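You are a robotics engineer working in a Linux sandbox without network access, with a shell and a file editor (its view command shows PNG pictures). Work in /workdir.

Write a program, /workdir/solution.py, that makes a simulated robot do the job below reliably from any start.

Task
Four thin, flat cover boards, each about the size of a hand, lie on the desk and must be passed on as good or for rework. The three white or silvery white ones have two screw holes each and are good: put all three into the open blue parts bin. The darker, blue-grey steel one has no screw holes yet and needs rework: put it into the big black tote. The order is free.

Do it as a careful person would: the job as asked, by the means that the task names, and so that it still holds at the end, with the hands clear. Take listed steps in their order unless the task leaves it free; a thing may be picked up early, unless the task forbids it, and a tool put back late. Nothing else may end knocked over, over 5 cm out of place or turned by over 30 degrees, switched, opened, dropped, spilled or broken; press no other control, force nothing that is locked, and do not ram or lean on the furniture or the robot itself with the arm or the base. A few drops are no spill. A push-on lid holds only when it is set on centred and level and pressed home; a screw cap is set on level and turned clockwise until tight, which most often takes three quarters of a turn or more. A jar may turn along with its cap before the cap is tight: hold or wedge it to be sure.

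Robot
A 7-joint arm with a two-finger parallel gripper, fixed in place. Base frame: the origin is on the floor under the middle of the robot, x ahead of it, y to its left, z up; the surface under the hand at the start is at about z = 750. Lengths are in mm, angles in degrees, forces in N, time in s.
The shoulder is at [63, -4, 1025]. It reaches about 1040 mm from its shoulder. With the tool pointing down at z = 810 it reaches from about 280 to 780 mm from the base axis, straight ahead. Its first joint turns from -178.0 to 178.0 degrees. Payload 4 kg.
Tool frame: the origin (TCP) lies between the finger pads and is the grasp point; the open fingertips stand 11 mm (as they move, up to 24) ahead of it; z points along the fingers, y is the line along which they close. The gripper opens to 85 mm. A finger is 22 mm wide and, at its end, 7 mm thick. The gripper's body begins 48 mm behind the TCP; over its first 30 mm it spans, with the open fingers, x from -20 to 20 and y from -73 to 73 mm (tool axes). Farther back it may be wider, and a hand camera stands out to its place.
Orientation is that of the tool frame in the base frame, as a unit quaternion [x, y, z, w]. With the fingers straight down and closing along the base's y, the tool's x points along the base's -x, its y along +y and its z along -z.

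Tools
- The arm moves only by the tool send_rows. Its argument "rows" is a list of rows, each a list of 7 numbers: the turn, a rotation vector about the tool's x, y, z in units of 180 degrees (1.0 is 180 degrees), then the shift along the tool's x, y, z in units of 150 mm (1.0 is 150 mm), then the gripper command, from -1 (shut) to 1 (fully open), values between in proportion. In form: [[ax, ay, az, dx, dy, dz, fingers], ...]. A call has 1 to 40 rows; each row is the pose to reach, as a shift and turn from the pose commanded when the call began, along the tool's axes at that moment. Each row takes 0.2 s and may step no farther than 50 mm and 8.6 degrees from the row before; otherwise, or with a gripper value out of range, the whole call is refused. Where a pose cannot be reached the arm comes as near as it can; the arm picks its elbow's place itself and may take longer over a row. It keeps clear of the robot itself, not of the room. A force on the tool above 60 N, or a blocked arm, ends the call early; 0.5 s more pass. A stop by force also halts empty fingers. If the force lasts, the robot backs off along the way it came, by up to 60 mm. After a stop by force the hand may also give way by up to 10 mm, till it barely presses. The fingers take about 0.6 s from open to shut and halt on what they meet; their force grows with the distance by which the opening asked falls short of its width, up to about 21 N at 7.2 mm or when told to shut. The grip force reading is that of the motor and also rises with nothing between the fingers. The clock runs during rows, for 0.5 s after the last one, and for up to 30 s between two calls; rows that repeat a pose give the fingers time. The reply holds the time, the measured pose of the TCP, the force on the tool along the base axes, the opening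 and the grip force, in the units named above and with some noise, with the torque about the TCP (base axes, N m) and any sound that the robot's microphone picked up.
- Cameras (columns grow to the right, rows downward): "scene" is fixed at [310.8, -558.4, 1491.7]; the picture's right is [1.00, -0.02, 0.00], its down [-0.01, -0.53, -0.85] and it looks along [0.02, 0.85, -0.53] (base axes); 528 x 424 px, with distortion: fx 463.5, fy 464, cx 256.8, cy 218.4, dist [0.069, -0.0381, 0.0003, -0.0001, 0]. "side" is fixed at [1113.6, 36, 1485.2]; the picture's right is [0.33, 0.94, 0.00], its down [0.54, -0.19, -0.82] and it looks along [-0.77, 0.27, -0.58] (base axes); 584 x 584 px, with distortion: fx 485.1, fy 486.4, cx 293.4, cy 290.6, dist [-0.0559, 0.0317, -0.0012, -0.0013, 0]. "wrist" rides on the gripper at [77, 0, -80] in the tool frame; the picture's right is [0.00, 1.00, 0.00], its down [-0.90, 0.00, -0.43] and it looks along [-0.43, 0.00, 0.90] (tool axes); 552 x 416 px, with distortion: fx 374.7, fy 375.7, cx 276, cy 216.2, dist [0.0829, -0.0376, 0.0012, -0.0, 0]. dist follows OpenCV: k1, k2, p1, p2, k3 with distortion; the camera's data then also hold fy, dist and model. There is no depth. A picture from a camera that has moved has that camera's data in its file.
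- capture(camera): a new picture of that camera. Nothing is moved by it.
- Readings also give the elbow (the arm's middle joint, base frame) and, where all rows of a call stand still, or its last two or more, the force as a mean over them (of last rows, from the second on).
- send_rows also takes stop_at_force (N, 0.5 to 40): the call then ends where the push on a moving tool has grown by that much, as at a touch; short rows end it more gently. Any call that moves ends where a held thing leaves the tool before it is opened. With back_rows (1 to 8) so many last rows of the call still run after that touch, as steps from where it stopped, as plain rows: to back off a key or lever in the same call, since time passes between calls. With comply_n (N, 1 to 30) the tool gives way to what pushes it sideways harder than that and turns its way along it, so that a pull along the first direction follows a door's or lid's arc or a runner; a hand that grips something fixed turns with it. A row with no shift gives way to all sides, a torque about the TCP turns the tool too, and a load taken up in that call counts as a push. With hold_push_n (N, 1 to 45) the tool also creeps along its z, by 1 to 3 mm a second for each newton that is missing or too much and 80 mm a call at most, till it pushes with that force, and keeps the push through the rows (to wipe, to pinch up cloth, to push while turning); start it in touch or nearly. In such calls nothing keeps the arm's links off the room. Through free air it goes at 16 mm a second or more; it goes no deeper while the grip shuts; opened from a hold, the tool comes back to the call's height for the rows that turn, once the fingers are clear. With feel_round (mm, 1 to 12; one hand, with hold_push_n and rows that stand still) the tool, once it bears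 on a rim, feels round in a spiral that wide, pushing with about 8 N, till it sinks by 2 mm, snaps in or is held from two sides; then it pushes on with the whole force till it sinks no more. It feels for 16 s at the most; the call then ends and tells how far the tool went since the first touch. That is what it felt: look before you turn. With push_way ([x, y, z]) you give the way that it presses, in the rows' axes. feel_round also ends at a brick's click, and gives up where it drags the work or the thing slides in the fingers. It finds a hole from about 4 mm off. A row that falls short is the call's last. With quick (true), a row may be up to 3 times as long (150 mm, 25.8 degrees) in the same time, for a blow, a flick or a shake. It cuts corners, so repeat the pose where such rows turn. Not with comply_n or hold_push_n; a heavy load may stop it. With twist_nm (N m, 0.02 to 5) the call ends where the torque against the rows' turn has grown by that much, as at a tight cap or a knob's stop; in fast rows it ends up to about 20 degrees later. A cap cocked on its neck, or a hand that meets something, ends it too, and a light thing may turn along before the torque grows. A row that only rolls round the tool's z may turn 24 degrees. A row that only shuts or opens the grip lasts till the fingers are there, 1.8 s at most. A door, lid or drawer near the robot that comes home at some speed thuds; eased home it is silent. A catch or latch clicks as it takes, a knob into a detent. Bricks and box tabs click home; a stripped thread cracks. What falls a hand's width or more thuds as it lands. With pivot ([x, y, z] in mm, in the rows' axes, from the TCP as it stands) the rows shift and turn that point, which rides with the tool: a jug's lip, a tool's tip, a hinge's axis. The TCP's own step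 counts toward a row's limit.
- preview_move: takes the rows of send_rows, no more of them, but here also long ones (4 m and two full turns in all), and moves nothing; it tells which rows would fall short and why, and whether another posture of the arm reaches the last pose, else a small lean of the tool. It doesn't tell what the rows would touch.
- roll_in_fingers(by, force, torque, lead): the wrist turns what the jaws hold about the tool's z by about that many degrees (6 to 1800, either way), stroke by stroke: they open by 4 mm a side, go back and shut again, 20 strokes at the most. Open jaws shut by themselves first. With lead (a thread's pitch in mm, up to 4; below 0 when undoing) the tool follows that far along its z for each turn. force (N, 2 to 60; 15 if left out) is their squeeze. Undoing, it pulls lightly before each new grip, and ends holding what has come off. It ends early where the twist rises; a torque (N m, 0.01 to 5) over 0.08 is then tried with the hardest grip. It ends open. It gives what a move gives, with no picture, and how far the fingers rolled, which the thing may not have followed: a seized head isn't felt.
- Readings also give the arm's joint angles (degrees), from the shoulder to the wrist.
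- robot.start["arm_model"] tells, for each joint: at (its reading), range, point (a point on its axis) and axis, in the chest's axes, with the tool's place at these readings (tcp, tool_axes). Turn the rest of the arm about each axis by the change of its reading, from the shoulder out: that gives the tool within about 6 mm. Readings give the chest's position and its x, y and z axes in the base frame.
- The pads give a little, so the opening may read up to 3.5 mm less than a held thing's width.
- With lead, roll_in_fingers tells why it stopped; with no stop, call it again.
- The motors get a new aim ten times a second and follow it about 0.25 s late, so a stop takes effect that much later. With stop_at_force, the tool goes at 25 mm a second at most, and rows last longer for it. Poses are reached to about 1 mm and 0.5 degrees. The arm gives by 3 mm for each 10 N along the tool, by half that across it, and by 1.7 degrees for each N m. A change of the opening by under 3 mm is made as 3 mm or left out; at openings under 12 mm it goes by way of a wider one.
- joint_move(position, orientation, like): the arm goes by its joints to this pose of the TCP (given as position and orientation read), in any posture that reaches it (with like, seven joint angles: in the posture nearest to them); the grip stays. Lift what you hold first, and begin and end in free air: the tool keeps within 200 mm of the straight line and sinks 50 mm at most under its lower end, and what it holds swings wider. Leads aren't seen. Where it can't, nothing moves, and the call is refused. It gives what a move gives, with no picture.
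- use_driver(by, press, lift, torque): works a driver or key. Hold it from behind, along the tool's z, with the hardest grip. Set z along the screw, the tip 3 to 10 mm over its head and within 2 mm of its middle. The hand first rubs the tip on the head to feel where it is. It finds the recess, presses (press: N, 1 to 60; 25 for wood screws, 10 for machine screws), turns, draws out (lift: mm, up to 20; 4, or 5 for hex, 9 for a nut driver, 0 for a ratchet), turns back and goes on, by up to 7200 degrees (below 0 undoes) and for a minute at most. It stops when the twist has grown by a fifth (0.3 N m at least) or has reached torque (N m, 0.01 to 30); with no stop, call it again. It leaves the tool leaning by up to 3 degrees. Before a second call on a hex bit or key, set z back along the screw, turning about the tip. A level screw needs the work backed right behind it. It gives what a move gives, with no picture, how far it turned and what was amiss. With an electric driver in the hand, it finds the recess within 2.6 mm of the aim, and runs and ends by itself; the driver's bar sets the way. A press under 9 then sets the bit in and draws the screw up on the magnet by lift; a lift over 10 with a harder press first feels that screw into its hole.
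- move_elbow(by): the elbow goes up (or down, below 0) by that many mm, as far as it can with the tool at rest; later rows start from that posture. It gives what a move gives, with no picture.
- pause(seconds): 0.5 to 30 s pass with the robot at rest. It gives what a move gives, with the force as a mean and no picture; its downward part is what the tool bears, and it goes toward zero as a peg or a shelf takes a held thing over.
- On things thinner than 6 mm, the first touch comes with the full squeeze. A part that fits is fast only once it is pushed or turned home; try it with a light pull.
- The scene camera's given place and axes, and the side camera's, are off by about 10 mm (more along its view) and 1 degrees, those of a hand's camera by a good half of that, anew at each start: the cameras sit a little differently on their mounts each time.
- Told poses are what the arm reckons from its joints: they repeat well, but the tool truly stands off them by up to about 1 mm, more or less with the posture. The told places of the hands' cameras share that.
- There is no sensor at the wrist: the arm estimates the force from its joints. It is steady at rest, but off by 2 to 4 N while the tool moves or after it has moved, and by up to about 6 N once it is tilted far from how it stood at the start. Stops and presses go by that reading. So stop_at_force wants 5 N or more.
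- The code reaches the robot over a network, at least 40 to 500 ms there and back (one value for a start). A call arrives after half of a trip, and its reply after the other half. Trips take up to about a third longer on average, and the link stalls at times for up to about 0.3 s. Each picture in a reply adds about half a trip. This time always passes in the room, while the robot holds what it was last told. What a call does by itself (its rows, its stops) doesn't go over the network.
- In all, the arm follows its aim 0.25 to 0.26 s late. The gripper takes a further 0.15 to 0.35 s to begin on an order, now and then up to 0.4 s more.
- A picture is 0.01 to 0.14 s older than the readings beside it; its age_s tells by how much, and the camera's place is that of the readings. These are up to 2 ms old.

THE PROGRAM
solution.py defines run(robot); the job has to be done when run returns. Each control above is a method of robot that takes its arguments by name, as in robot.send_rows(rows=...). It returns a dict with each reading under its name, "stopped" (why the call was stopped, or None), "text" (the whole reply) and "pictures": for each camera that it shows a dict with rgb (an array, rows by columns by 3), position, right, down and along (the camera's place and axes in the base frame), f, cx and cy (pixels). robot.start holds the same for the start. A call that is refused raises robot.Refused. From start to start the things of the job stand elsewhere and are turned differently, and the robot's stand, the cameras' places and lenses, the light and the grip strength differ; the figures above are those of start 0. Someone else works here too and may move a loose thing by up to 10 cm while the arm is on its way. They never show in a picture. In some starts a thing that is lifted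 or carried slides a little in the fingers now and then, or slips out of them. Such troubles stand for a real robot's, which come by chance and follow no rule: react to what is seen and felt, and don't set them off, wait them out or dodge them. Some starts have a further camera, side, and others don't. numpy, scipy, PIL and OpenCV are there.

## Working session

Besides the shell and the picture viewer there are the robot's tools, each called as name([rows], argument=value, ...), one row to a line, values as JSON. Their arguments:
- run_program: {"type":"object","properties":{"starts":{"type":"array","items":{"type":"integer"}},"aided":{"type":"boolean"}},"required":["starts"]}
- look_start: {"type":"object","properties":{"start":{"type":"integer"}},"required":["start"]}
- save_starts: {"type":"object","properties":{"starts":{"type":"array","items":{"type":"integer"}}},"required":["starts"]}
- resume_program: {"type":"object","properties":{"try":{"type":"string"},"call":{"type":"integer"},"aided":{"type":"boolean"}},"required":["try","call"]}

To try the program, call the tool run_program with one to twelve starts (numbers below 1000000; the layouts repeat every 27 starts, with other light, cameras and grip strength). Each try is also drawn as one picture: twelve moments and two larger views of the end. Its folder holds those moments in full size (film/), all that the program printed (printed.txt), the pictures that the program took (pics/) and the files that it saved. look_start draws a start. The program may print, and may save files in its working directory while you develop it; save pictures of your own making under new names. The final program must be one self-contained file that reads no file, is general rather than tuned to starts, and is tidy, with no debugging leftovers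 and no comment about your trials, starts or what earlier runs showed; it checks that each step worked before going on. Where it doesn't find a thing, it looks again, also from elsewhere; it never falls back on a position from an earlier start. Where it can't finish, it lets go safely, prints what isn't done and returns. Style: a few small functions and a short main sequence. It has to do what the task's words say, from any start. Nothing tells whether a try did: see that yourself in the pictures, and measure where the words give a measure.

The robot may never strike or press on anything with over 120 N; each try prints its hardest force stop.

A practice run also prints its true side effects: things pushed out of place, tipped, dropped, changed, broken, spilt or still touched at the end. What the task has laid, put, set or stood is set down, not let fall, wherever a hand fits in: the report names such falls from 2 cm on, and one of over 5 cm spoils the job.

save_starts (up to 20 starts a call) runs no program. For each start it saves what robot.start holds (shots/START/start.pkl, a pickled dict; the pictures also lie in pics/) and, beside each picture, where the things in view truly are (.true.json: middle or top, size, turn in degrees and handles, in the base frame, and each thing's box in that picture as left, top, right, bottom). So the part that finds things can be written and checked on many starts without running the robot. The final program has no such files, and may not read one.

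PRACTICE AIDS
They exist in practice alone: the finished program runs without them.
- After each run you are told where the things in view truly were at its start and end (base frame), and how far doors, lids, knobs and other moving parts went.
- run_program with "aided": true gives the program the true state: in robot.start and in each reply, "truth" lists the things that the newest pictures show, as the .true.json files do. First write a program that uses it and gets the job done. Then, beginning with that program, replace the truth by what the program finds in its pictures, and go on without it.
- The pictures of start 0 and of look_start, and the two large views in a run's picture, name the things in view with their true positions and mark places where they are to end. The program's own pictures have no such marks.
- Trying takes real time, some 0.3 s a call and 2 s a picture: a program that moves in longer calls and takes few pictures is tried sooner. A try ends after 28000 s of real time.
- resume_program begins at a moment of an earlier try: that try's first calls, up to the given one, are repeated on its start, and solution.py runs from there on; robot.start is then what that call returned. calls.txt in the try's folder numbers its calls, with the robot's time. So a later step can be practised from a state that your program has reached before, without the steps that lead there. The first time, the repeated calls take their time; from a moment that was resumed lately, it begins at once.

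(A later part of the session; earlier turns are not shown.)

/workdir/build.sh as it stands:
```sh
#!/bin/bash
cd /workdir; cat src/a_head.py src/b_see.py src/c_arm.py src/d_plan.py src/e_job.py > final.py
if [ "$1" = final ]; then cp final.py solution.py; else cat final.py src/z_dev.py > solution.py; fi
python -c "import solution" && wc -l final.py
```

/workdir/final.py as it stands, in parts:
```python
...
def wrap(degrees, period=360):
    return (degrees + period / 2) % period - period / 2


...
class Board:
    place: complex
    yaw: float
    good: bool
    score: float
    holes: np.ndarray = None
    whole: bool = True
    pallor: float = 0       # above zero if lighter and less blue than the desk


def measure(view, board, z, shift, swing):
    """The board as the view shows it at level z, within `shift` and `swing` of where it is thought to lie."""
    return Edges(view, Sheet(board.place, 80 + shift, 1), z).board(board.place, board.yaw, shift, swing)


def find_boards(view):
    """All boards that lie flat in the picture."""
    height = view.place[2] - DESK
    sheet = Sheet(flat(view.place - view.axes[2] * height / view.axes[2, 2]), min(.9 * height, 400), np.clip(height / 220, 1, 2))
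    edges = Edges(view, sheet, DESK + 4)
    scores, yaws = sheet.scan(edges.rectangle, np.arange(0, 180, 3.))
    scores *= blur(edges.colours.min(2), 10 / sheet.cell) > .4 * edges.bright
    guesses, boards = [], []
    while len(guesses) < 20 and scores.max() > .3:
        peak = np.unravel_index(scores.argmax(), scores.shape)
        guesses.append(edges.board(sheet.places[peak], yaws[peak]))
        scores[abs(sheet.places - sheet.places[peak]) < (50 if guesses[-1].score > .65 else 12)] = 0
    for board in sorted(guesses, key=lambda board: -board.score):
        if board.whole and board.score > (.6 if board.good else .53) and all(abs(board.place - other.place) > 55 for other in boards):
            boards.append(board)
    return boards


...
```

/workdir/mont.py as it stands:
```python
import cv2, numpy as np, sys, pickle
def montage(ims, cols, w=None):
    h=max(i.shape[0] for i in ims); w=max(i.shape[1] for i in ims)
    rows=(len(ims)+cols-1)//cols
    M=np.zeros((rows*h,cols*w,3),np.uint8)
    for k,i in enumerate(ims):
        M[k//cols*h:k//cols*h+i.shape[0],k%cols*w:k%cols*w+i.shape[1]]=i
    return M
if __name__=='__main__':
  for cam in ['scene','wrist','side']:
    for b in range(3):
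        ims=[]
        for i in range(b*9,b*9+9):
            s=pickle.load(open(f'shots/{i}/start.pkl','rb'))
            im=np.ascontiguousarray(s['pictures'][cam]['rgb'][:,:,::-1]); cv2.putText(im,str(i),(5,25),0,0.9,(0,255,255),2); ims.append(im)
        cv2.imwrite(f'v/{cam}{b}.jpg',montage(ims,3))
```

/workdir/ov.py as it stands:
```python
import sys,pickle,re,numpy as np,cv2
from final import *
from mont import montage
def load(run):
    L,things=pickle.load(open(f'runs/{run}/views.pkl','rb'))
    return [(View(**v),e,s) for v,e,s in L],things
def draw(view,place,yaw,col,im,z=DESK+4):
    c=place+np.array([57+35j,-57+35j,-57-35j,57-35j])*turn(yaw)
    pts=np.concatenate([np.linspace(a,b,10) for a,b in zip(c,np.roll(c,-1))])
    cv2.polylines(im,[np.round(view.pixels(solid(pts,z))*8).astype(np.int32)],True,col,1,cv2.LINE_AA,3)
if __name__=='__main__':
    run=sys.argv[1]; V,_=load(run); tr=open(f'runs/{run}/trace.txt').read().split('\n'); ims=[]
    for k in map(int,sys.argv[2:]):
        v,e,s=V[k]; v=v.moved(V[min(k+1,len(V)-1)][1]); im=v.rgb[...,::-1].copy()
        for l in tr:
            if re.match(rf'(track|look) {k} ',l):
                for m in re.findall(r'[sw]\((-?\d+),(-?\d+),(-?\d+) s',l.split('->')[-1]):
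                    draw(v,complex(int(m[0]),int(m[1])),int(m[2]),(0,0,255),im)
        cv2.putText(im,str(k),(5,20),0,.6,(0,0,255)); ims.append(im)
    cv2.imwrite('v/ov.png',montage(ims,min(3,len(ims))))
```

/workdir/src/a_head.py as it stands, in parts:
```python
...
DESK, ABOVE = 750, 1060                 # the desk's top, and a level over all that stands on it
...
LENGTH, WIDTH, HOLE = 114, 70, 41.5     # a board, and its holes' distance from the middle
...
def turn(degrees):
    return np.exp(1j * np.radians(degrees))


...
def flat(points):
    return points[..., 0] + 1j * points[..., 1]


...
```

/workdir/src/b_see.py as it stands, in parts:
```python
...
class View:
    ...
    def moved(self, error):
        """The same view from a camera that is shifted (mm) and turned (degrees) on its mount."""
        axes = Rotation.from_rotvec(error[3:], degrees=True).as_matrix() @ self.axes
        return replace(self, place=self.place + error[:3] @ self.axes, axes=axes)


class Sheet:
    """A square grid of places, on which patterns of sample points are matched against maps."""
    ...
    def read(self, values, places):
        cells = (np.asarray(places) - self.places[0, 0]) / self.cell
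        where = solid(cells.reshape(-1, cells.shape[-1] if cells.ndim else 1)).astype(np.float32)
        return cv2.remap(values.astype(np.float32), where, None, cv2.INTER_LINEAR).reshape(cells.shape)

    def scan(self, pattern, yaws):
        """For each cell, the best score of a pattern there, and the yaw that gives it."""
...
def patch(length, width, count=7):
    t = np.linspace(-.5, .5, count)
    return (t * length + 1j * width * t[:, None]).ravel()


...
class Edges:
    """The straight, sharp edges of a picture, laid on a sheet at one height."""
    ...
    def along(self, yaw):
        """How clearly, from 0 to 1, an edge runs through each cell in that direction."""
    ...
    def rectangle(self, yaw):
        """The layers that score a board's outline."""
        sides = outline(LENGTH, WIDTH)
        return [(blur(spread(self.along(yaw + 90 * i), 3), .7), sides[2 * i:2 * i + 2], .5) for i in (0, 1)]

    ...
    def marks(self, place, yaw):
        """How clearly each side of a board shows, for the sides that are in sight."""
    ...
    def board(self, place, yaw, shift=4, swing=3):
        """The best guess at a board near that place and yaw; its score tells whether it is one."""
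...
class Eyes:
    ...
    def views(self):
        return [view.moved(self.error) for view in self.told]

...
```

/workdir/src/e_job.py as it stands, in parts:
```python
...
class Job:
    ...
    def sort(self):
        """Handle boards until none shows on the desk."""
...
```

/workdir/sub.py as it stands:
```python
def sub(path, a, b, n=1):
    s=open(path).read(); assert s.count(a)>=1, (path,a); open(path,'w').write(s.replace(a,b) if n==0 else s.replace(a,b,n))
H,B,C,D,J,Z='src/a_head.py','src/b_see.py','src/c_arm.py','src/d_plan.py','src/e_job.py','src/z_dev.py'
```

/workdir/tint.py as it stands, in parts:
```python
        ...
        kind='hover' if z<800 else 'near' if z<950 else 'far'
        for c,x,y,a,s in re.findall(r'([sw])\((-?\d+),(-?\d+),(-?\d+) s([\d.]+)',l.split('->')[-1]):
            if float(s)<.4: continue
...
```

View /workdir/v/ov.png

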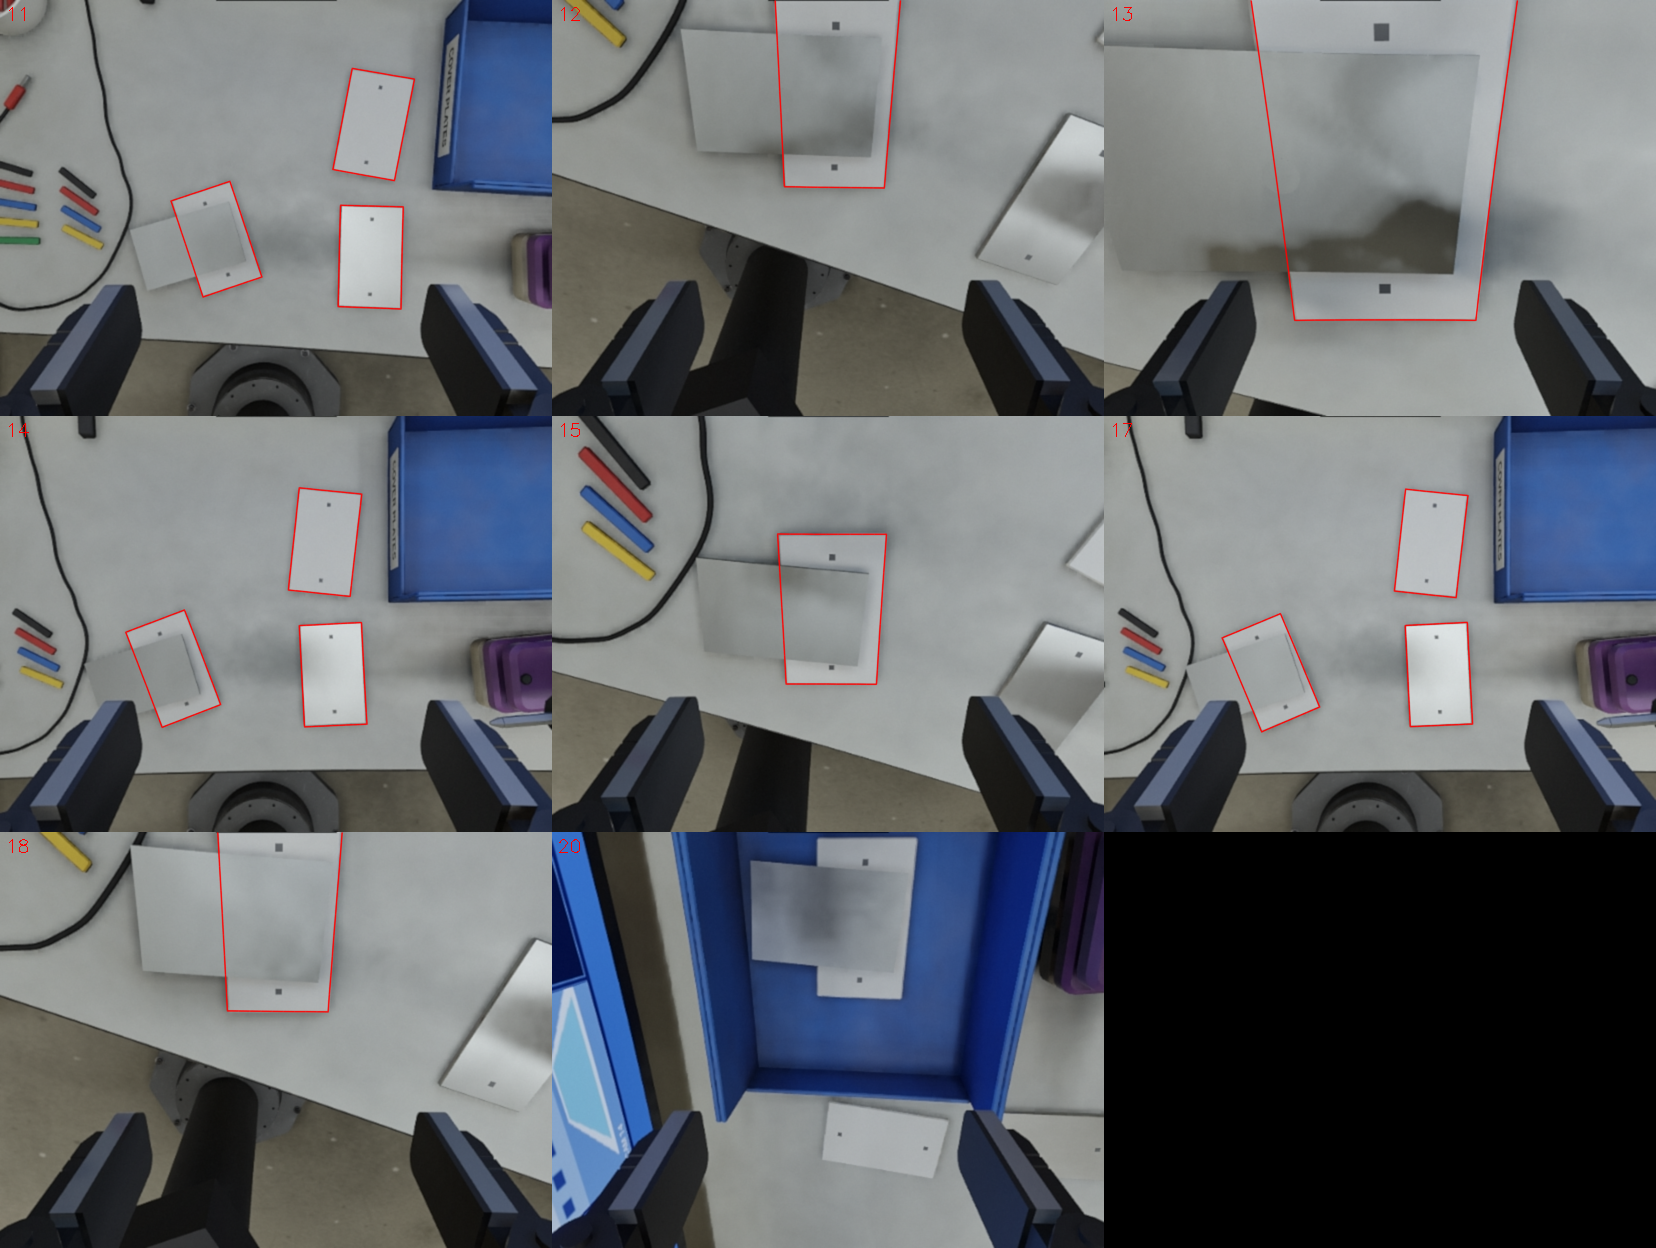

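```bash
cd /workdir && cat > t5.py <<'E'
from ov import *
V,_=load('020_start141')
for k in (11,12,13,14,15,16,17,18,19):
    v,e,s=V[k]; view=v.moved(V[k+1][1])
    height = view.place[2] - DESK
    for z in (DESK+4,DESK+8):
        sheet = Sheet(330+450j,130,1)
        edges = Edges(view, sheet, z)
        scores, yaws = sheet.scan(edges.rectangle, np.arange(0, 180, 3.))
        out=[]
        for i in range(6):
            peak = np.unravel_index(scores.argmax(), scores.shape)
            b=edges.board(sheet.places[peak], yaws[peak])
            out.append(f'{scores.max():.2f} {"sw"[int(b.good)]}({b.place.real:.0f},{b.place.imag:.0f},{b.yaw:.0f}) {b.score:.2f} {np.round(edges.marks(b.place,b.yaw),2)}')
            scores[abs(sheet.places - sheet.places[peak]) < 12] = 0
        print(k,z); print('   '+'\n   '.join(out[:4]))
E
python t5.py; ls runs/020_start141; ls runs | tail -30
```

```text
11 754
   0.77 w(350,440,67) 0.87 [0.31 0.82 0.85 0.83]
   0.56 s(322,455,155) 0.66 [0.55 0.71 0.79 0.61]
   0.46 s(342,421,66) 0.22 [0.1  0.8  0.44 0.07]
   0.46 s(355,451,66) 0.13 [0.14 0.78 0.   0.  ]
11 758
   0.74 w(351,440,67) 0.87 [0.35 0.83 0.83 0.82]
   0.58 s(323,455,155) 0.66 [0.55 0.71 0.8  0.6 ]
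   0.46 s(356,452,66) 0.13 [0.14 0.79 0.   0.  ]
   0.46 s(342,420,67) 0.21 [0.1  0.81 0.39 0.05]
12 754
   0.62 s(322,454,155) 0.67 [0.66 0.64 0.8  0.59]
   0.59 w(351,440,66) 0.41 [0.11 0.81 0.8 ]
   0.49 s(264,413,136) 0.11 [0.71 0.1  0.03 0.05]
   0.49 s(360,459,66) 0.33 [0.06 0.78 0.73]
12 758
   0.68 s(323,455,155) 0.67 [0.68 0.61 0.82 0.6 ]
   0.57 w(351,441,66) 0.42 [0.11 0.83 0.82]
   0.54 s(265,416,135) 0.12 [0.83 0.09 0.02 0.05]
   0.47 s(360,460,66) 0.35 [0.08 0.82 0.65]
13 754
   0.62 w(346,427,66) 0.16 [0.06 0.86 0.15 0.09]
   0.60 w(351,438,66) 0.33 [0.05 0.83 0.86]
   0.52 s(331,448,155) 0.44 [0.82 0.63 0.1  0.69]
   0.52 w(360,458,66) 0.31 [0.01 0.75 0.81]
13 758
   0.59 s(331,450,155) 0.45 [0.83 0.65 0.1  0.77]
   0.53 w(346,427,66) 0.15 [0.07 0.83 0.15 0.04]
   0.53 w(352,441,67) 0.34 [0.04 0.87 0.86]
   0.46 w(360,460,66) 0.32 [0.   0.82 0.81]
14 754
   0.72 w(347,443,65) 1.08 [0.6  0.82 0.86 0.86]
   0.50 s(335,448,65) 0.31 [0.02 0.28 0.84 0.84]
   0.43 w(335,471,155) 0.27 [0.13 0.73 0.07 0.81]
   0.42 w(317,433,156) 0.32 [0.83 0.03 0.79]
14 758
   0.70 w(348,442,65) 1.06 [0.54 0.81 0.85 0.87]
   0.48 s(336,448,65) 0.31 [0.03 0.25 0.83 0.84]
   0.44 w(336,470,155) 0.25 [0.12 0.7  0.06 0.81]
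   0.43 w(318,433,156) 0.32 [0.82 0.03 0.79]
15 754
   0.76 w(347,442,65) 0.86 [0.22 0.84 0.75 0.83]
   0.52 s(315,458,150) 0.39 [0.25 0.57 0.42 0.39]
   0.50 w(342,430,65) 0.16 [0.16 0.84 0.09 0.  ]
   0.48 s(327,451,151) 0.26 [0.29 0.34 0.13 0.38]
15 758
   0.68 w(348,443,65) 0.85 [0.24 0.84 0.8  0.85]
   0.55 s(316,458,150) 0.39 [0.24 0.58 0.41 0.4 ]
   0.48 s(327,453,152) 0.30 [0.27 0.55 0.11 0.54]
   0.48 w(342,431,65) 0.14 [0.15 0.81 0.07 0.  ]
16 754
   0.55 w(348,442,65) 0.30 [0.03 0.85 0.66]
   0.48 s(317,454,148) 0.61 [0.54 0.65 0.65]
   0.43 w(337,471,155) 0.19 [0.02 0.63 0.04 0.86]
   0.42 w(353,452,65) 0.16 [0.07 0.85 0.   0.21]
16 758
   0.54 s(317,457,148) 0.62 [0.51 0.66 0.71]
   0.48 w(348,444,65) 0.34 [0.07 0.85 0.63]
   0.44 w(337,473,155) 0.00 [0.12 0.48 0.02 0.88]
   0.43 s(327,451,149) 0.40 [0.42 0.66 0.24]
17 754
   0.71 w(338,446,67) 1.02 [0.53 0.77 0.83 0.86]
   0.44 s(320,457,153) 0.39 [0.22 0.51 0.54]
   0.44 w(373,431,67) 0.22 [0.08 0.07 0.24 0.21]
   0.44 w(306,460,70) 0.33 [0.15 0.33 0.76]
17 758
   0.68 w(339,445,67) 1.01 [0.51 0.75 0.82 0.85]
   0.44 s(320,457,152) 0.36 [0.26 0.46 0.38]
   0.44 s(327,473,156) 0.27 [0.06 0.68 0.19 0.75]
   0.43 s(345,458,66) 0.17 [0.45 0.75 0.02 0.04]
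18 754
   0.58 w(339,446,67) 0.35 [0.06 0.8  0.82]
   0.57 s(313,460,153) 0.29 [0.56 0.32 0.83 0.  ]
   0.49 w(332,429,66) 0.17 [0.08 0.81 0.22 0.  ]
   0.45 s(293,384,134) 0.13 [0.62 0.11 0.04 0.09]
18 758
   0.59 s(314,460,153) 0.27 [0.55 0.25 0.81 0.  ]
   0.55 w(340,447,66) 0.38 [0.08 0.81 0.82]
   0.50 s(295,384,135) 0.14 [0.9  0.08 0.04 0.11]
   0.45 w(332,429,67) 0.14 [0.04 0.8  0.22 0.02]
19 754
   0.51 w(339,445,67) 0.42 [0.12 0.8  0.8 ]
   0.50 s(320,455,155) 0.31 [0.37 0.54 0.08 0.6 ]
   0.46 w(331,425,67) 0.24 [0.15 0.78 0.38 0.08]
   0.42 w(316,392,66) 0.13 [0.08 0.44 0.04 0.15]
19 758
   0.48 s(315,459,152) 0.69 [0.76 0.63]
   0.47 w(340,448,68) 0.40 [0.1  0.76 0.79]
   0.43 w(311,437,157) 0.23 [0.81 0.04 0.09 0.81]
   0.41 w(318,396,66) 0.00 [0.09 0.21 0.04 0.15]
calls.txt
film
film.png
pics
printed.txt
solution.py
trace.txt
views.pkl
013_start18
013_start22
013_start3
013_start8
014_start7
014_start8
015_start21
015_start7
015_start8
016_start110
016_start111
016_start121
016_start123
016_start125
016_start134
017_start125
018_start0
019_start135
019_start136
019_start139
019_start140
019_start141
019_start144
019_start146
019_start147
020_start135
020_start139
020_start140
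020_start141
020_start144
```

```bash
cd /workdir && cat > t6.py <<'E'
from ov import *
V,_=load('020_start141')
ims=[]
for k in (11,14,17,12,15,18):
    v,e,s=V[k]; view=v.moved(V[k+1][1])
    sheet = Sheet(330+450j,100,1)
    edges = Edges(view, sheet, DESK+6)
    c=edges.colours; c=np.clip((c-np.median(c))*3+128,0,255).astype(np.uint8)[...,::-1]
    a=np.clip(edges.along(153)*255,0,255).astype(np.uint8); b=np.clip(edges.along(63)*255,0,255).astype(np.uint8)
    im=np.vstack([c,np.dstack([a,b,a*0])]); ims.append(cv2.resize(im,None,fx=1.4,fy=1.4))
cv2.imwrite('v/a.png',np.hstack(ims))
E
python t6.py; grep -h -B3 "left the tool; the commanded pose is $" runs/*/trace.txt | grep -E "go [0-9]" | awk '{print}' | cut -c1-140 | head -120
```

```text
   go 1 [404 381 795 31 0.00] -> [404 381 793] [-0.50 -0.70 -0.60] 70 62 
   go 4 [739 287 900 -46 0.00] -> [457 433 893] [3.0 0.50 -0.50] 58 64 stopped in row 5: the held thing left the tool; the commanded pose is
   go 1 [394 377 780 19.7 0.00] -> [394 376 780] [-1.20 0.90 2.7] 80 76 
   go 1 [394 377 756 19.7 0.00] -> [394 379 766] [-2.1 -0.50 6.9] 71 78 stopped in row 8: the force on the tool changed by as much as was as
   go 1 [394 379 756 19.7 0.00] -> [395 378 766] [-0.80 -1.50 8.2] 71 80 stopped in row 3: the force on the tool changed by as much as was a
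   go 1 [395 378 756 19.7 0.00] -> [394 380 764] [-1.90 1.00 6.2] 76 81 stopped in row 2: the held thing left the tool; the commanded pose i
   go 1 [467 309 756 -89 0.00] -> [468 309 763] [-0.20 1.20 0.40] 80 250 stopped in row 8: the force on the tool changed by as much as was a
   go 1 [468 309 765 -89 0.00] -> [467 310 767] [-1.60 1.70 4.8] 71 252 
   go 1 [468 309 795 -89 0.00] -> [467 309 793] [1.10 -0.20 -0.50] 58 253 stopped in row 3: the held thing left the tool; the commanded pose
   go 1 [396 301 756 50 0.00] -> [396 302 763] [0.80 0.10 1.20] 80 55 stopped in row 8: the force on the tool changed by as much as was aske
   go 1 [396 302 764 50 0.00] -> [396 303 766] [-1.30 -0.30 5.3] 70 57 
   go 1 [396 302 795 50 0.00] -> [396 302 793] [0.50 -2.1 -0.10] 58 58 stopped in row 3: the held thing left the tool; the commanded pose is
   go 1 [414 514 795 -2.3 0.00] -> [414 513 792] [-1.30 -0.90 -2.8] 70 110 
   go 4 [50 797 980 -42 0.00] -> [386 546 892] [1.50 -0.10 1.10] 58 111 stopped in row 4: the held thing left the tool; the commanded pose i
   go 1 [398 533 795 -15.3 0.00] -> [398 533 792] [-0.50 -2.3 -1.40] 70 130 
   go 4 [50 797 980 -42 0.00] -> [379 556 874] [-0.20 -0.70 0.10] 58 131 stopped in row 4: the held thing left the tool; the commanded pose 
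   go 1 [282 357 756 172 0.00] -> [282 357 766] [0.30 0.60 -1.00] 80 58 stopped in row 6: the force on the tool changed by as much as was as
   go 1 [282 357 756 172 0.00] -> [282 357 765] [-0.10 -2.8 16.1] 74 60 stopped in row 4: the force on the tool changed by as much as was as
   go 1 [282 357 756 172 0.00] -> [282 359 764] [-0.90 -1.10 9.3] 78 61 stopped in row 3: the force on the tool changed by as much as was as
   go 1 [282 359 766 172 0.00] -> [283 359 767] [0.80 -0.90 0.10] 70 62 stopped in row 2: the held thing left the tool; the commanded pose i
   go 1 [549 378 795 141 0.00] -> [549 378 793] [-0.40 0.60 -0.80] 70 138 
   go 4 [667 214 900 135 0.00] -> [496 379 922] [1.10 1.40 0.80] 58 140 stopped in row 6: the held thing left the tool; the commanded pose i
   go 1 [326 484 795 39 0.00] -> [324 484 792] [1.50 2.8 -4.8] 70 38 66 
   go 4 [14.8 761 980 -42 0.00] -> [306 510 878] [-1.00 2.5 -0.30] 58 0.00 68 stopped in row 4: the held thing left the tool; the commanded 
   go 4 [14.8 761 980 -42 0.00] -> [15.1 762 981] [-1.60 3.6 -1.80] 70 38 91 
   go 1 [14.8 761 798 -42 0.00] -> [15.2 761 798] [-0.40 3.1 -3.4] 70 38 99 
   go 1 [14.8 761 766 -42 0.00] -> [14.8 761 782] [-0.70 2.9 -1.80] 58 0.00 101 stopped in row 5: the held thing left the tool; the commande
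   go 1 [307 372 756 135 0.00] -> [307 373 763] [0.00 2.4 1.40] 80 0.40 198 stopped in row 8: the force on the tool changed by as much as wa
   go 1 [307 373 764 135 0.00] -> [307 374 766] [0.00 2.5 2.1] 70 38 200 
   go 1 [307 373 795 135 0.00] -> [307 372 793] [2.4 4.2 -2.3] 58 0.00 202 stopped in row 3: the held thing left the tool; the commanded pos
   go 1 [306 369 756 133 0.00] -> [306 370 763] [0.60 4.3 -0.70] 80 0.40 228 stopped in row 7: the force on the tool changed by as much as w
   go 1 [306 370 764 133 0.00] -> [306 370 766] [-0.10 1.10 2.9] 70 38 230 
   go 1 [306 370 795 133 0.00] -> [306 370 793] [-0.10 1.90 -1.80] 58 0.10 231 stopped in row 3: the held thing left the tool; the commanded
   go 1 [456 584 795 27.8 0.00] -> [456 584 792] [0.30 1.40 -2.1] 70 32 73 
   go 4 [52 799 980 -43 0.00] -> [390 588 927] [-1.00 0.60 1.30] 58 0.00 75 stopped in row 6: the held thing left the tool; the commanded po
   go 4 [74 779 980 138 0.00] -> [74 780 980] [-1.00 3.3 -1.60] 70 31 120 
   go 1 [74 779 798 138 0.00] -> [73 777 798] [-0.90 3.7 3.7] 70 32 128 
   go 1 [74 779 766 138 0.00] -> [74 780 784] [0.00 1.80 2.2] 58 0.20 129 stopped in row 5: the held thing left the tool; the commanded pose
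   go 4 [314 459 850 2.9 0.00] -> [314 459 849] [0.50 -0.60 -2.4] 70 26.0 87 
   go 1 [314 459 791 2.9 0.00] -> [315 459 790] [-0.30 -0.70 -1.80] 70 25.2 90 
   go 1 [314 459 759 2.9 0.00] -> [314 460 772] [-2.9 0.40 1.10] 58 0.50 92 stopped in row 7: the held thing left the tool; the commanded po
   go 1 [316 456 780 3.0 0.00] -> [316 456 780] [-0.90 -0.90 0.70] 80 0.00 155 
   go 1 [316 456 756 3.0 0.00] -> [317 456 765] [-1.80 -0.40 5.9] 72 3.2 157 stopped in row 7: the force on the tool changed by as much as w
   go 1 [317 456 756 3.0 0.00] -> [316 458 764] [-2.1 -0.20 6.5] 75 1.60 159 stopped in row 2: the held thing left the tool; the commanded p
   go 1 [356 288 756 37 0.00] -> [356 288 763] [-0.90 0.90 2.9] 80 0.50 200 stopped in row 8: the force on the tool changed by as much as wa
   go 1 [356 288 764 37 0.00] -> [356 288 766] [-0.20 -1.10 4.4] 70 26.2 202 
   go 1 [356 288 795 37 0.00] -> [355 289 793] [-0.50 -0.60 0.30] 58 0.10 203 stopped in row 3: the held thing left the tool; the commanded 
   go 4 [49 794 980 -42 0.00] -> [51 795 982] [2.2 -0.50 -1.30] 70 19.9 211 
   go 1 [49 794 798 -42 0.00] -> [48 794 799] [1.70 -1.10 1.90] 70 20.4 219 
   go 1 [49 794 766 -42 0.00] -> [50 794 787] [3.1 -0.60 1.60] 58 0.10 221 stopped in row 4: the held thing left the tool; the commanded pos
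   go 1 [392 301 795 32 0.00] -> [392 301 793] [0.60 1.50 1.60] 70 0.00 214 
   go 4 [706 322 900 -46 0.00] -> [392 301 800] [0.20 0.60 1.00] 58 0.00 215 stopped in row 1: the held thing left the tool; the commanded p
   go 1 [212 370 780 -87 0.00] -> [211 369 780] [-1.20 1.00 0.40] 80 0.00 188 
   go 1 [212 370 756 -87 0.00] -> [213 370 766] [-1.80 -0.80 7.0] 72 3.5 190 stopped in row 7: the force on the tool changed by as much as w
   go 1 [213 370 756 -87 0.00] -> [214 371 765] [0.60 0.00 9.5] 72 4.4 191 stopped in row 2: the held thing left the tool; the commanded pos
   go 1 [301 460 765 -23.3 0.00] -> [301 459 766] [0.80 -2.4 4.0] 70 20.0 77 
   go 1 [301 460 795 -23.3 0.00] -> [300 461 793] [0.00 -0.50 -1.70] 70 20.0 78 
   go 4 [49 795 980 -42 0.00] -> [303 495 881] [0.60 -0.40 0.80] 58 0.10 80 stopped in row 4: the held thing left the tool; the commanded po
   go 1 [488 331 795 46 0.00] -> [487 331 793] [1.60 0.30 -0.90] 70 19.7 186 
   go 4 [728 295 900 -46 0.00] -> [492 410 898] [1.10 -0.50 1.10] 58 0.10 188 stopped in row 5: the held thing left the tool; the commanded 
   go 1 [414 269 780 131 0.00] -> [415 269 781] [0.90 2.8 -0.50] 80 0.00 211 
   go 1 [414 269 756 131 0.00] -> [414 268 766] [-0.90 0.90 4.6] 71 2.2 214 stopped in row 8: the force on the tool changed by as much as wa
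   go 1 [414 268 756 131 0.00] -> [415 269 762] [1.00 3.1 0.00] 80 0.60 215 stopped in row 2: the held thing left the tool; the commanded po
```

View /workdir/v/a.png

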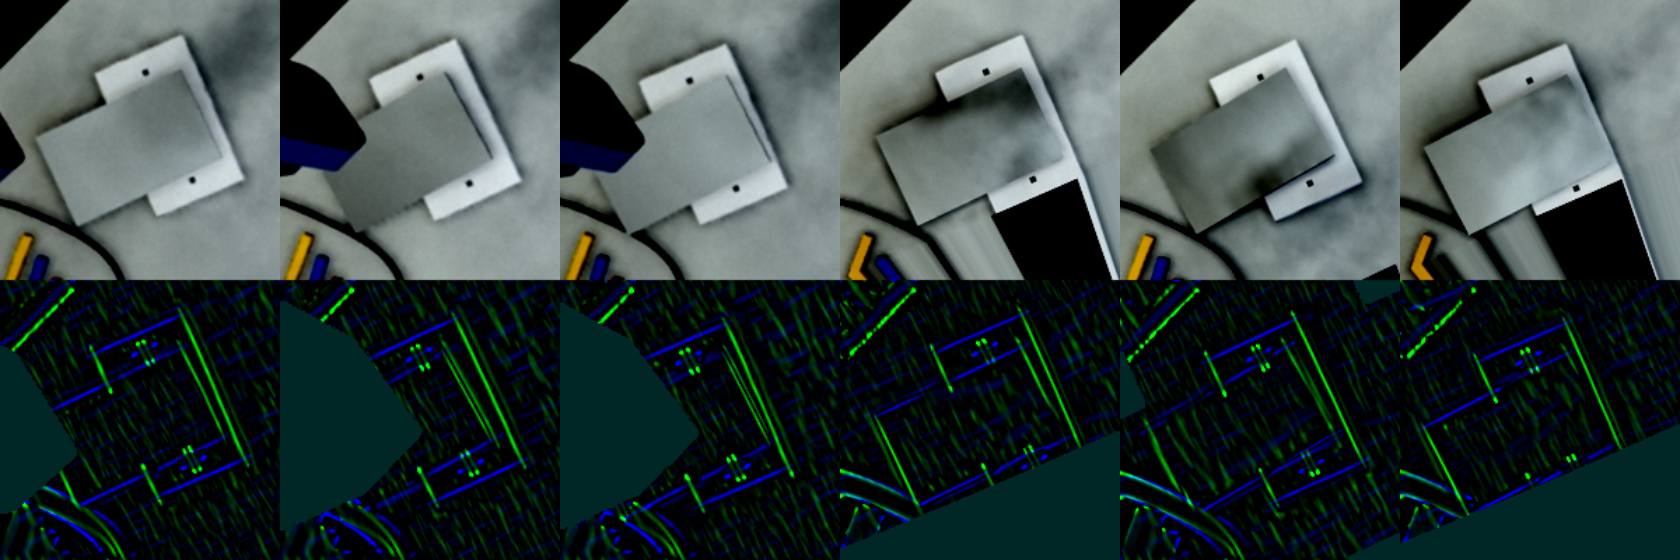

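```bash
cd /workdir && cat > t7.py <<'E'
from ov import *
import glob,os
from multiprocessing import Pool
def one(run):
    out=[]
    try: V,_=load(run)
    except Exception as e: return out
    for l in open(f'runs/{run}/trace.txt').read().split('\n'):
        m=re.match(r'(look|track) (\d+) ',l)
        if not m: continue
        k=int(m[2]); v,e,s=V[k]; view=v.moved(V[min(k+1,len(V)-1)][1]); height=view.place[2]-DESK
        if height<200: continue
        for g,x,y,a,sc in re.findall(r'([sw])\((-?\d+),(-?\d+),(-?\d+) s([\d.]+)',l.split('->')[-1]):
            if float(sc)<.3: continue
            place=complex(int(x),int(y)); yaw=int(a)
            sheet=Sheet(place,90,np.clip(height/220,1,2)); ed=Edges(view,sheet,DESK+4)
            lines,_=sheet.scan(lambda yw:[(ed.along(yw),np.linspace(-18,18,25)+0j,1)],np.arange(0,180,3.))
            val=sheet.read(lines,place+patch(LENGTH-16,WIDTH-16,60)*turn(yaw)).max()
            out.append((val,run,m[1],k,g,x,y,sc))
    return out
if __name__=='__main__':
    runs=[os.path.basename(os.path.dirname(p)) for p in sorted(glob.glob('runs/*/views.pkl'))]
    with Pool(os.cpu_count()) as p: R=sum(p.map(one,runs),[])
    R.sort(reverse=True); print(len(R), np.percentile([r[0] for r in R],[50,90,99]))
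    for r in R[:30]: print(round(float(r[0]),2),*r[1:])
E
nproc; time OMP_NUM_THREADS=1 python t7.py
```

```text
2
713 [0.28214931 0.78679025 0.99920999]
1.22 016_start123 track 20 w 482 439 1.19
1.09 016_start111 look 3 s 463 206 0.63
1.04 014_start7 look 4 w 461 409 1.28
1.03 015_start7 look 2 w 594 431 1.23
1.03 016_start123 track 9 w 253 363 0.82
1.01 014_start7 look 2 w 594 432 1.30
1.01 014_start7 look 4 w 587 420 1.25
1.0 015_start8 look 2 w 528 455 1.19
0.99 015_start7 look 4 w 587 419 1.25
0.99 019_start144 look 2 w 434 249 1.27
0.99 014_start8 look 2 w 528 455 1.17
0.99 020_start135 track 13 w 504 377 1.14
0.98 015_start21 track 14 w 288 288 1.19
0.97 020_start144 look 2 w 434 249 1.27
0.95 020_start141 look 4 w 706 126 0.65
0.95 014_start7 look 2 w 454 271 1.24
0.95 019_start147 look 1 w 624 415 1.18
0.95 020_start135 look 4 w 403 167 0.86
0.95 014_start8 look 4 w 450 223 0.67
0.95 019_start144 look 2 w 550 373 1.17
0.94 015_start8 look 4 w 450 223 0.67
0.94 014_start8 look 2 w 446 230 1.22
0.94 015_start21 track 11 w 531 367 1.19
0.94 015_start7 look 2 w 454 272 1.24
0.93 019_start135 look 4 w 402 167 0.81
0.93 019_start147 track 13 w 396 437 0.83
0.93 016_start121 look 2 w 673 -15 1.26
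0.92 019_start141 track 28 w 350 439 1.17
0.92 019_start147 look 2 w 617 412 1.19
0.92 020_start144 look 2 w 550 373 1.17
real	0m28.607s
user	0m52.194s
sys	0m0.520s
```

```bash
cd /workdir && cat > t6.py <<'E'
from ov import *
ims=[]
for run,k,x,y in [('016_start123',20,482,439),('016_start111',3,463,206),('014_start7',4,461,409),('015_start7',2,594,431),('020_start135',13,504,377),('019_start147',1,624,415)]:
    V,_=load(run)
    v,e,s=V[k]; view=v.moved(V[k+1][1]); height=view.place[2]-DESK
    sheet = Sheet(complex(x,y),100,np.clip(height/220,1,2))
    ed = Edges(view, sheet, DESK+4)
    lines,_=sheet.scan(lambda yw:[(ed.along(yw),np.linspace(-18,18,25)+0j,1)],np.arange(0,180,3.))
    c=ed.colours; c=np.clip((c-np.median(c))*3+128,0,255).astype(np.uint8)[...,::-1]
    a=np.clip(lines*255,0,255).astype(np.uint8)
    im=np.vstack([c,np.dstack([a,a,a])]); ims.append(cv2.resize(im,(260,520)))
cv2.imwrite('v/a.png',np.hstack(ims))
E
python t6.py
```

```text
(no output)
```

View /workdir/v/a.png

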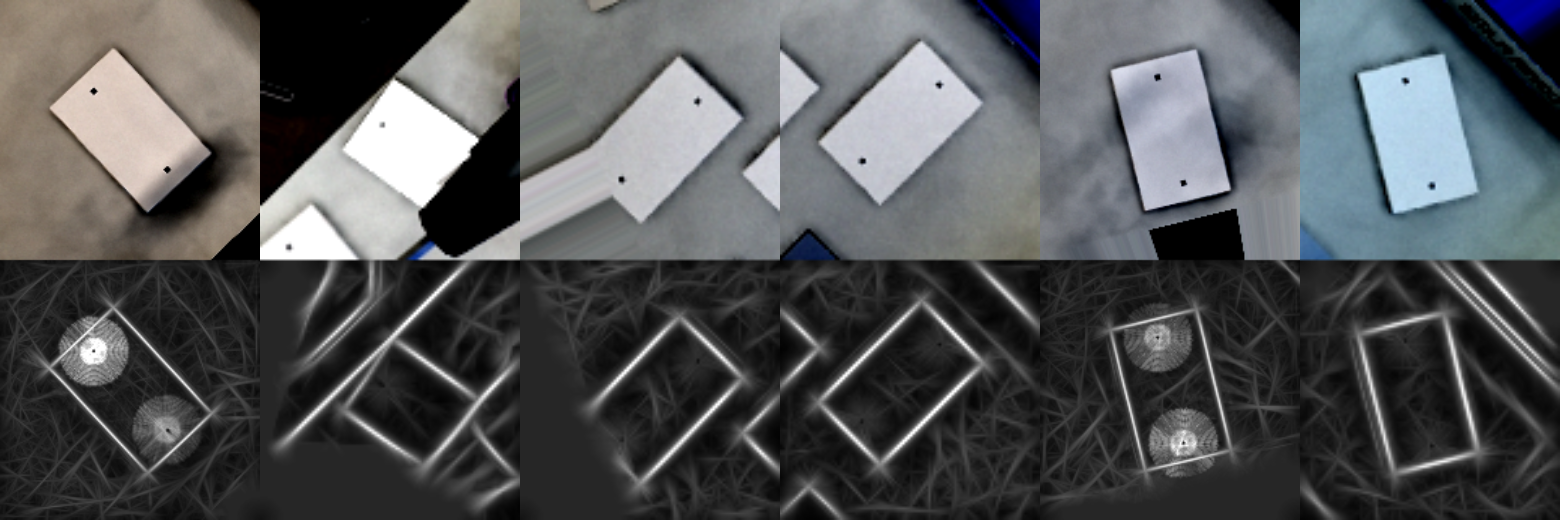

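```bash
cd /workdir && cat > t7.py <<'E'
from ov import *
import glob,os
from multiprocessing import Pool
def one(run):
    out=[]
    try: V,_=load(run)
    except Exception as e: return out
    for l in open(f'runs/{run}/trace.txt').read().split('\n'):
        m=re.match(r'(look|track) (\d+) ',l)
        if not m: continue
        k=int(m[2]); v,e,s=V[k]; view=v.moved(V[min(k+1,len(V)-1)][1]); height=view.place[2]-DESK
        if height<200: continue
        for g,x,y,a,sc in re.findall(r'([sw])\((-?\d+),(-?\d+),(-?\d+) s([\d.]+)',l.split('->')[-1]):
            if float(sc)<.3: continue
            place=complex(int(x),int(y)); yaw=int(a)
            sheet=Sheet(place,100,np.clip(height/220,1,2)); ed=Edges(view,sheet,DESK+4)
            b=ed.board(place,yaw,12,4)
            if b.score<.3: continue
            lines,_=sheet.scan(lambda yw:[(ed.along(yw).clip(max=.7),np.linspace(-20,20,21)+0j,1)],np.arange(0,180,3.))
            val=sheet.read(lines,b.place+patch(LENGTH-18,WIDTH-18,60)*turn(b.yaw)).max()
            out.append((val,run,m[1],k,g,x,y,sc))
    return out
if __name__=='__main__':
    runs=[os.path.basename(os.path.dirname(p)) for p in sorted(glob.glob('runs/*/views.pkl'))]
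    with Pool(os.cpu_count()) as p: R=sum(p.map(one,runs),[])
    R.sort(reverse=True); print(len(R), np.percentile([r[0] for r in R],[50,90,99]))
    for r in R[:30]: print(round(float(r[0]),2),*r[1:])
    print([ (round(float(r[0]),2),r[3]) for r in R if r[1]=='020_start141' and 11<=r[3]<=18 and int(r[5])<360])
E
time OMP_NUM_THREADS=1 python t7.py
```

```text
712 [0.25359029 0.35052643 0.65382446]
0.7 020_start141 look 4 w 706 126 0.65
0.7 016_start111 look 3 s 463 206 0.63
0.69 014_start8 look 4 w 450 223 0.67
0.68 015_start8 look 4 w 450 223 0.67
0.68 016_start111 look 29 w 495 225 0.71
0.67 020_start141 track 12 w 351 439 0.43
0.66 019_start144 look 4 w 438 239 0.88
0.65 016_start110 look 23 w 485 199 1.08
0.65 019_start146 look 9 w 446 230 1.08
0.65 016_start125 look 19 w 512 255 0.87
0.65 019_start141 look 4 w 468 306 1.08
0.65 020_start141 look 4 w 467 306 1.06
0.64 020_start144 look 4 w 435 237 0.87
0.63 016_start121 look 4 w 525 -45 0.78
0.63 019_start141 look 15 w 467 310 1.09
0.61 019_start144 look 7 w 554 372 1.15
0.6 016_start111 look 2 w 488 236 1.04
0.59 019_start144 look 27 w 435 245 1.28
0.58 020_start135 look 4 w 403 167 0.86
0.58 019_start139 look 32 w 463 240 1.09
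0.57 020_start141 look 14 w 347 443 1.03
0.57 019_start144 look 29 w 435 245 1.29
0.57 020_start141 track 15 w 347 442 0.84
0.55 016_start125 look 2 w 512 258 1.25
0.55 019_start144 look 23 w 435 245 1.30
0.55 019_start135 look 4 w 402 167 0.81
0.55 020_start139 look 22 w 463 239 1.09
0.53 020_start141 track 25 w 471 347 1.32
0.53 019_start144 look 24 w 435 245 1.29
0.53 015_start21 look 21 w 490 137 1.13
[(0.67, 12), (0.57, 14), (0.57, 15), (0.52, 11), (0.45, 18), (0.41, 17)]
real	0m32.449s
user	1m0.029s
sys	0m0.424s
```

```bash
cd /workdir && python - <<'E'
s=open('t6.py').read()
import re
s=re.sub(r"for run,k,x,y in \[.*\]:","for run,k,x,y in [('016_start110',23,485,199),('019_start146',9,446,230),('019_start141',15,467,310),('019_start144',7,554,372),('019_start144',27,435,245),('020_start141',25,471,347)]:",s)
s=s.replace("ed.along(yw),","ed.along(yw).clip(max=.7),")
open('t6.py','w').write(s)
E
python t6.py
```

```text
(no output)
```

View /workdir/v/a.png

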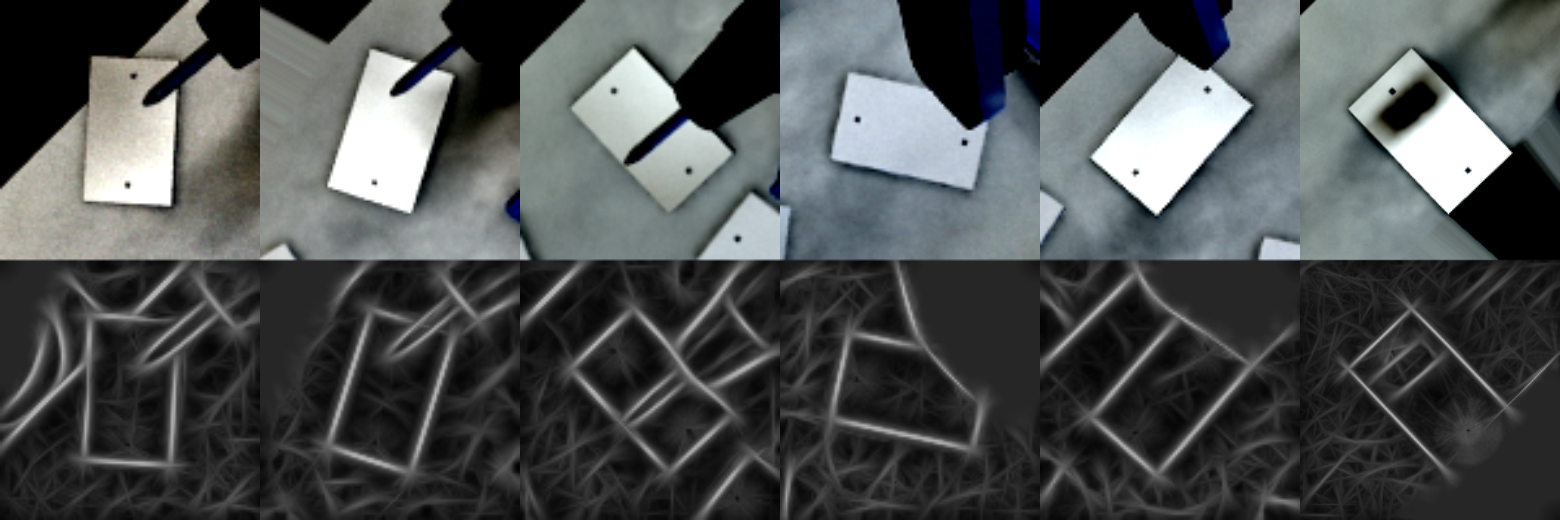

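```bash
cd /workdir && cp final.py keep_v20.py && cat > e1.py <<'E'
from sub import *
sub(B,'''    pallor: float = 0       # above zero if lighter and less blue than the desk
''','''    pallor: float = 0       # above zero if lighter and less blue than the desk

    def apart(self, place, yaw):
        """How far another pose is from this board's, counting its turn as well."""
        return abs(place - self.place) + 2 * abs(wrap(yaw - self.yaw, 180))

    def lies_on(self, other):
        """Of two boards that overlap, the upper is the steel one, which is moved first, or else the clearer one."""
        points = (self.place + patch(LENGTH, WIDTH, 15) * turn(self.yaw) - other.place) * turn(-other.yaw)
        overlap = np.any((abs(points.real) < LENGTH / 2 - 3) & (abs(points.imag) < WIDTH / 2 - 3))
        return overlap and (other.good, self.score) > (self.good, other.score)


def distinct(boards):
    """The clearest sighting of each board."""
    kept = []
    for board in sorted(boards, key=lambda board: -board.score):
        if all(other.apart(board.place, board.yaw) > 55 for other in kept):
            kept.append(board)
    return kept
''')
sub(B,'''    guesses, boards = [], []
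    while len(guesses) < 20 and scores.max() > .3:''','''    guesses = []
    while len(guesses) < 24 and scores.max() > .3:''')
sub(B,'''        scores[abs(sheet.places - sheet.places[peak]) < (50 if guesses[-1].score > .65 else 12)] = 0
    for board in sorted(guesses, key=lambda board: -board.score):
        if board.whole and board.score > (.6 if board.good else .53) and all(abs(board.place - other.place) > 55 for other in boards):
            boards.append(board)
    return boards
''','''        scores[abs(sheet.places - sheet.places[peak]) < 12] = 0
        scores[guesses[-1].apart(sheet.places, yaws) < 50 * (guesses[-1].score > .65)] = 0
    return distinct(board for board in guesses if board.whole and board.score > (.6 if board.good else .53))
''')
E
python e1.py && ./build.sh && cat > t8.py <<'E'
from ov import *
import glob,os,keep_v20 as old
from multiprocessing import Pool
f=lambda bs:' '.join(f"{'sw'[int(b.good)]}({b.place.real:.0f},{b.place.imag:.0f},{b.yaw:.0f} {b.score:.2f})" for b in bs)
def one(run):
    out=[]; n=0
    V,_=load(run)
    for l in open(f'runs/{run}/trace.txt').read().split('\n'):
        m=re.match(r'(look) (\d+) (\[.*?\]) ',l)
        if not m: continue
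        k=int(m[2]); v,e,s=V[k]; view=v.moved(e)
        a=[(g,complex(int(x),int(y))) for g,x,y in re.findall(r'([sw])\((-?\d+),(-?\d+),',l)]
        b=find_boards(view); n+=1
        if len(a)!=len(b) or any(min(abs(p-q.place) for q in b)>8 for g,p in a):
            a=old.find_boards(view)
            if f(a)!=f(b): out.append(f'{run} {k}\n   old {f(a)}\n   new {f(b)}')
    return out+[f'{run} n={n}']
if __name__=='__main__':
    runs=[os.path.basename(os.path.dirname(p)) for p in sorted(glob.glob('runs/*/views.pkl')) if p>'runs/015']
    with Pool(2) as p: R=sum(p.map(one,runs),[])
    print('\n'.join(r for r in R if ' n=' not in r)); print(sum(int(r.split('=')[1]) for r in R if ' n=' in r))
E
time OMP_NUM_THREADS=1 python t8.py
```

```text
991 final.py

467
real	5m56.252s
user	11m22.696s
sys	0m18.014s
```

```bash
cd /workdir && cat > t5.py <<'E'
from ov import *
import final
V,_=load('020_start141')
old=Edges.board
def b(self,*a,**k):
    r=old(self,*a,**k); print(f'   {"sw"[int(r.good)]}({r.place.real:.0f},{r.place.imag:.0f},{r.yaw:.0f}) {r.score:.2f} {r.whole} {np.round(self.marks(r.place,r.yaw),2)}') if abs(r.place-330-450j)<60 else 0; return r
Edges.board=b
for k in (11,12,15,18):
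    v,e,s=V[k]; print(k); print(len(find_boards(v.moved(e))))
E
python t5.py
```

```text
11
   w(350,440,67) 0.69 True [0.11 0.8  0.84 0.81]
   s(330,451,155) 0.34 True [0.57 0.59 0.   0.76]
3
12
   s(322,454,155) 0.66 True [0.63 0.65 0.79 0.59]
   w(351,439,66) 0.42 False [0.1  0.82 0.88]
   s(360,459,66) 0.34 False [0.07 0.81 0.7 ]
   w(343,422,67) 0.20 False [0.08 0.8  0.5  0.02]
   s(295,414,45) 0.14 True [0.02 0.04 0.17 0.91]
1
15
   w(347,442,65) 0.82 True [0.16 0.84 0.79 0.86]
   s(315,457,150) 0.37 True [0.22 0.5  0.43 0.4 ]
   s(326,451,152) 0.29 True [0.3  0.5  0.08 0.59]
   s(318,432,155) 0.20 True [0.76 0.04 0.05 0.86]
   s(336,471,154) 0.20 True [0.05 0.57 0.07 0.83]
1
18
   w(339,446,67) 0.33 False [0.04 0.81 0.86]
   s(313,461,153) 0.29 True [0.5  0.33 0.83 0.  ]
   w(332,430,66) 0.15 False [0.05 0.8  0.27 0.  ]
   s(302,490,64) 0.35 False [0.77 0.07 0.79]
   s(284,451,65) 0.20 True [0.35 0.05 0.76 0.12]
   w(286,474,155) 0.17 False [0.34 0.55 0.05 0.08]
0
```

```bash
cd /workdir && cat > t6.py <<'E'
from ov import *
V,_=load('020_start141')
v,e,s=V[11]; view=v.moved(e)
height = view.place[2] - DESK
sheet = Sheet(flat(view.place - view.axes[2] * height / view.axes[2, 2]), min(.9 * height, 400), np.clip(height / 220, 1, 2))
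edges = Edges(view, sheet, DESK + 4)
for d in range(-4,14,1):
    p=322+455j-d*turn(155)
    print(d,[round(float(sheet.read(vals,p+side*turn(155)).mean()),2) for vals,pts,w in edges.rectangle(155) for side in pts], np.round(edges.marks(p,155),2))
E
python t6.py
```

```text
-4 [0.61, 0.64, 0.3, 0.08] [0.59 0.7  0.59 0.01]
-3 [0.61, 0.64, 0.33, 0.17] [0.57 0.65 0.61 0.08]
-2 [0.61, 0.64, 0.34, 0.26] [0.59 0.61 0.61 0.24]
-1 [0.61, 0.64, 0.35, 0.34] [0.6  0.61 0.61 0.29]
0 [0.62, 0.64, 0.34, 0.38] [0.6  0.67 0.61 0.29]
1 [0.62, 0.65, 0.32, 0.4] [0.58 0.68 0.61 0.29]
2 [0.63, 0.65, 0.28, 0.41] [0.56 0.62 0.53 0.29]
3 [0.63, 0.65, 0.23, 0.43] [0.59 0.61 0.29 0.29]
4 [0.63, 0.65, 0.17, 0.47] [0.6  0.63 0.12 0.28]
5 [0.63, 0.64, 0.13, 0.56] [0.59 0.7  0.02 0.34]
6 [0.63, 0.63, 0.11, 0.68] [0.56 0.66 0.   0.65]
7 [0.63, 0.63, 0.1, 0.79] [0.56 0.6  0.   0.74]
8 [0.63, 0.63, 0.1, 0.87] [0.59 0.59 0.   0.75]
9 [0.63, 0.62, 0.1, 0.89] [0.6  0.61 0.   0.75]
10 [0.63, 0.61, 0.1, 0.89] [0.57 0.63 0.   0.75]
11 [0.63, 0.6, 0.1, 0.84] [0.55 0.59 0.   0.75]
12 [0.63, 0.6, 0.11, 0.76] [0.57 0.56 0.   0.75]
13 [0.62, 0.59, 0.13, 0.61] [0.59 0.59 0.06 0.6 ]
```

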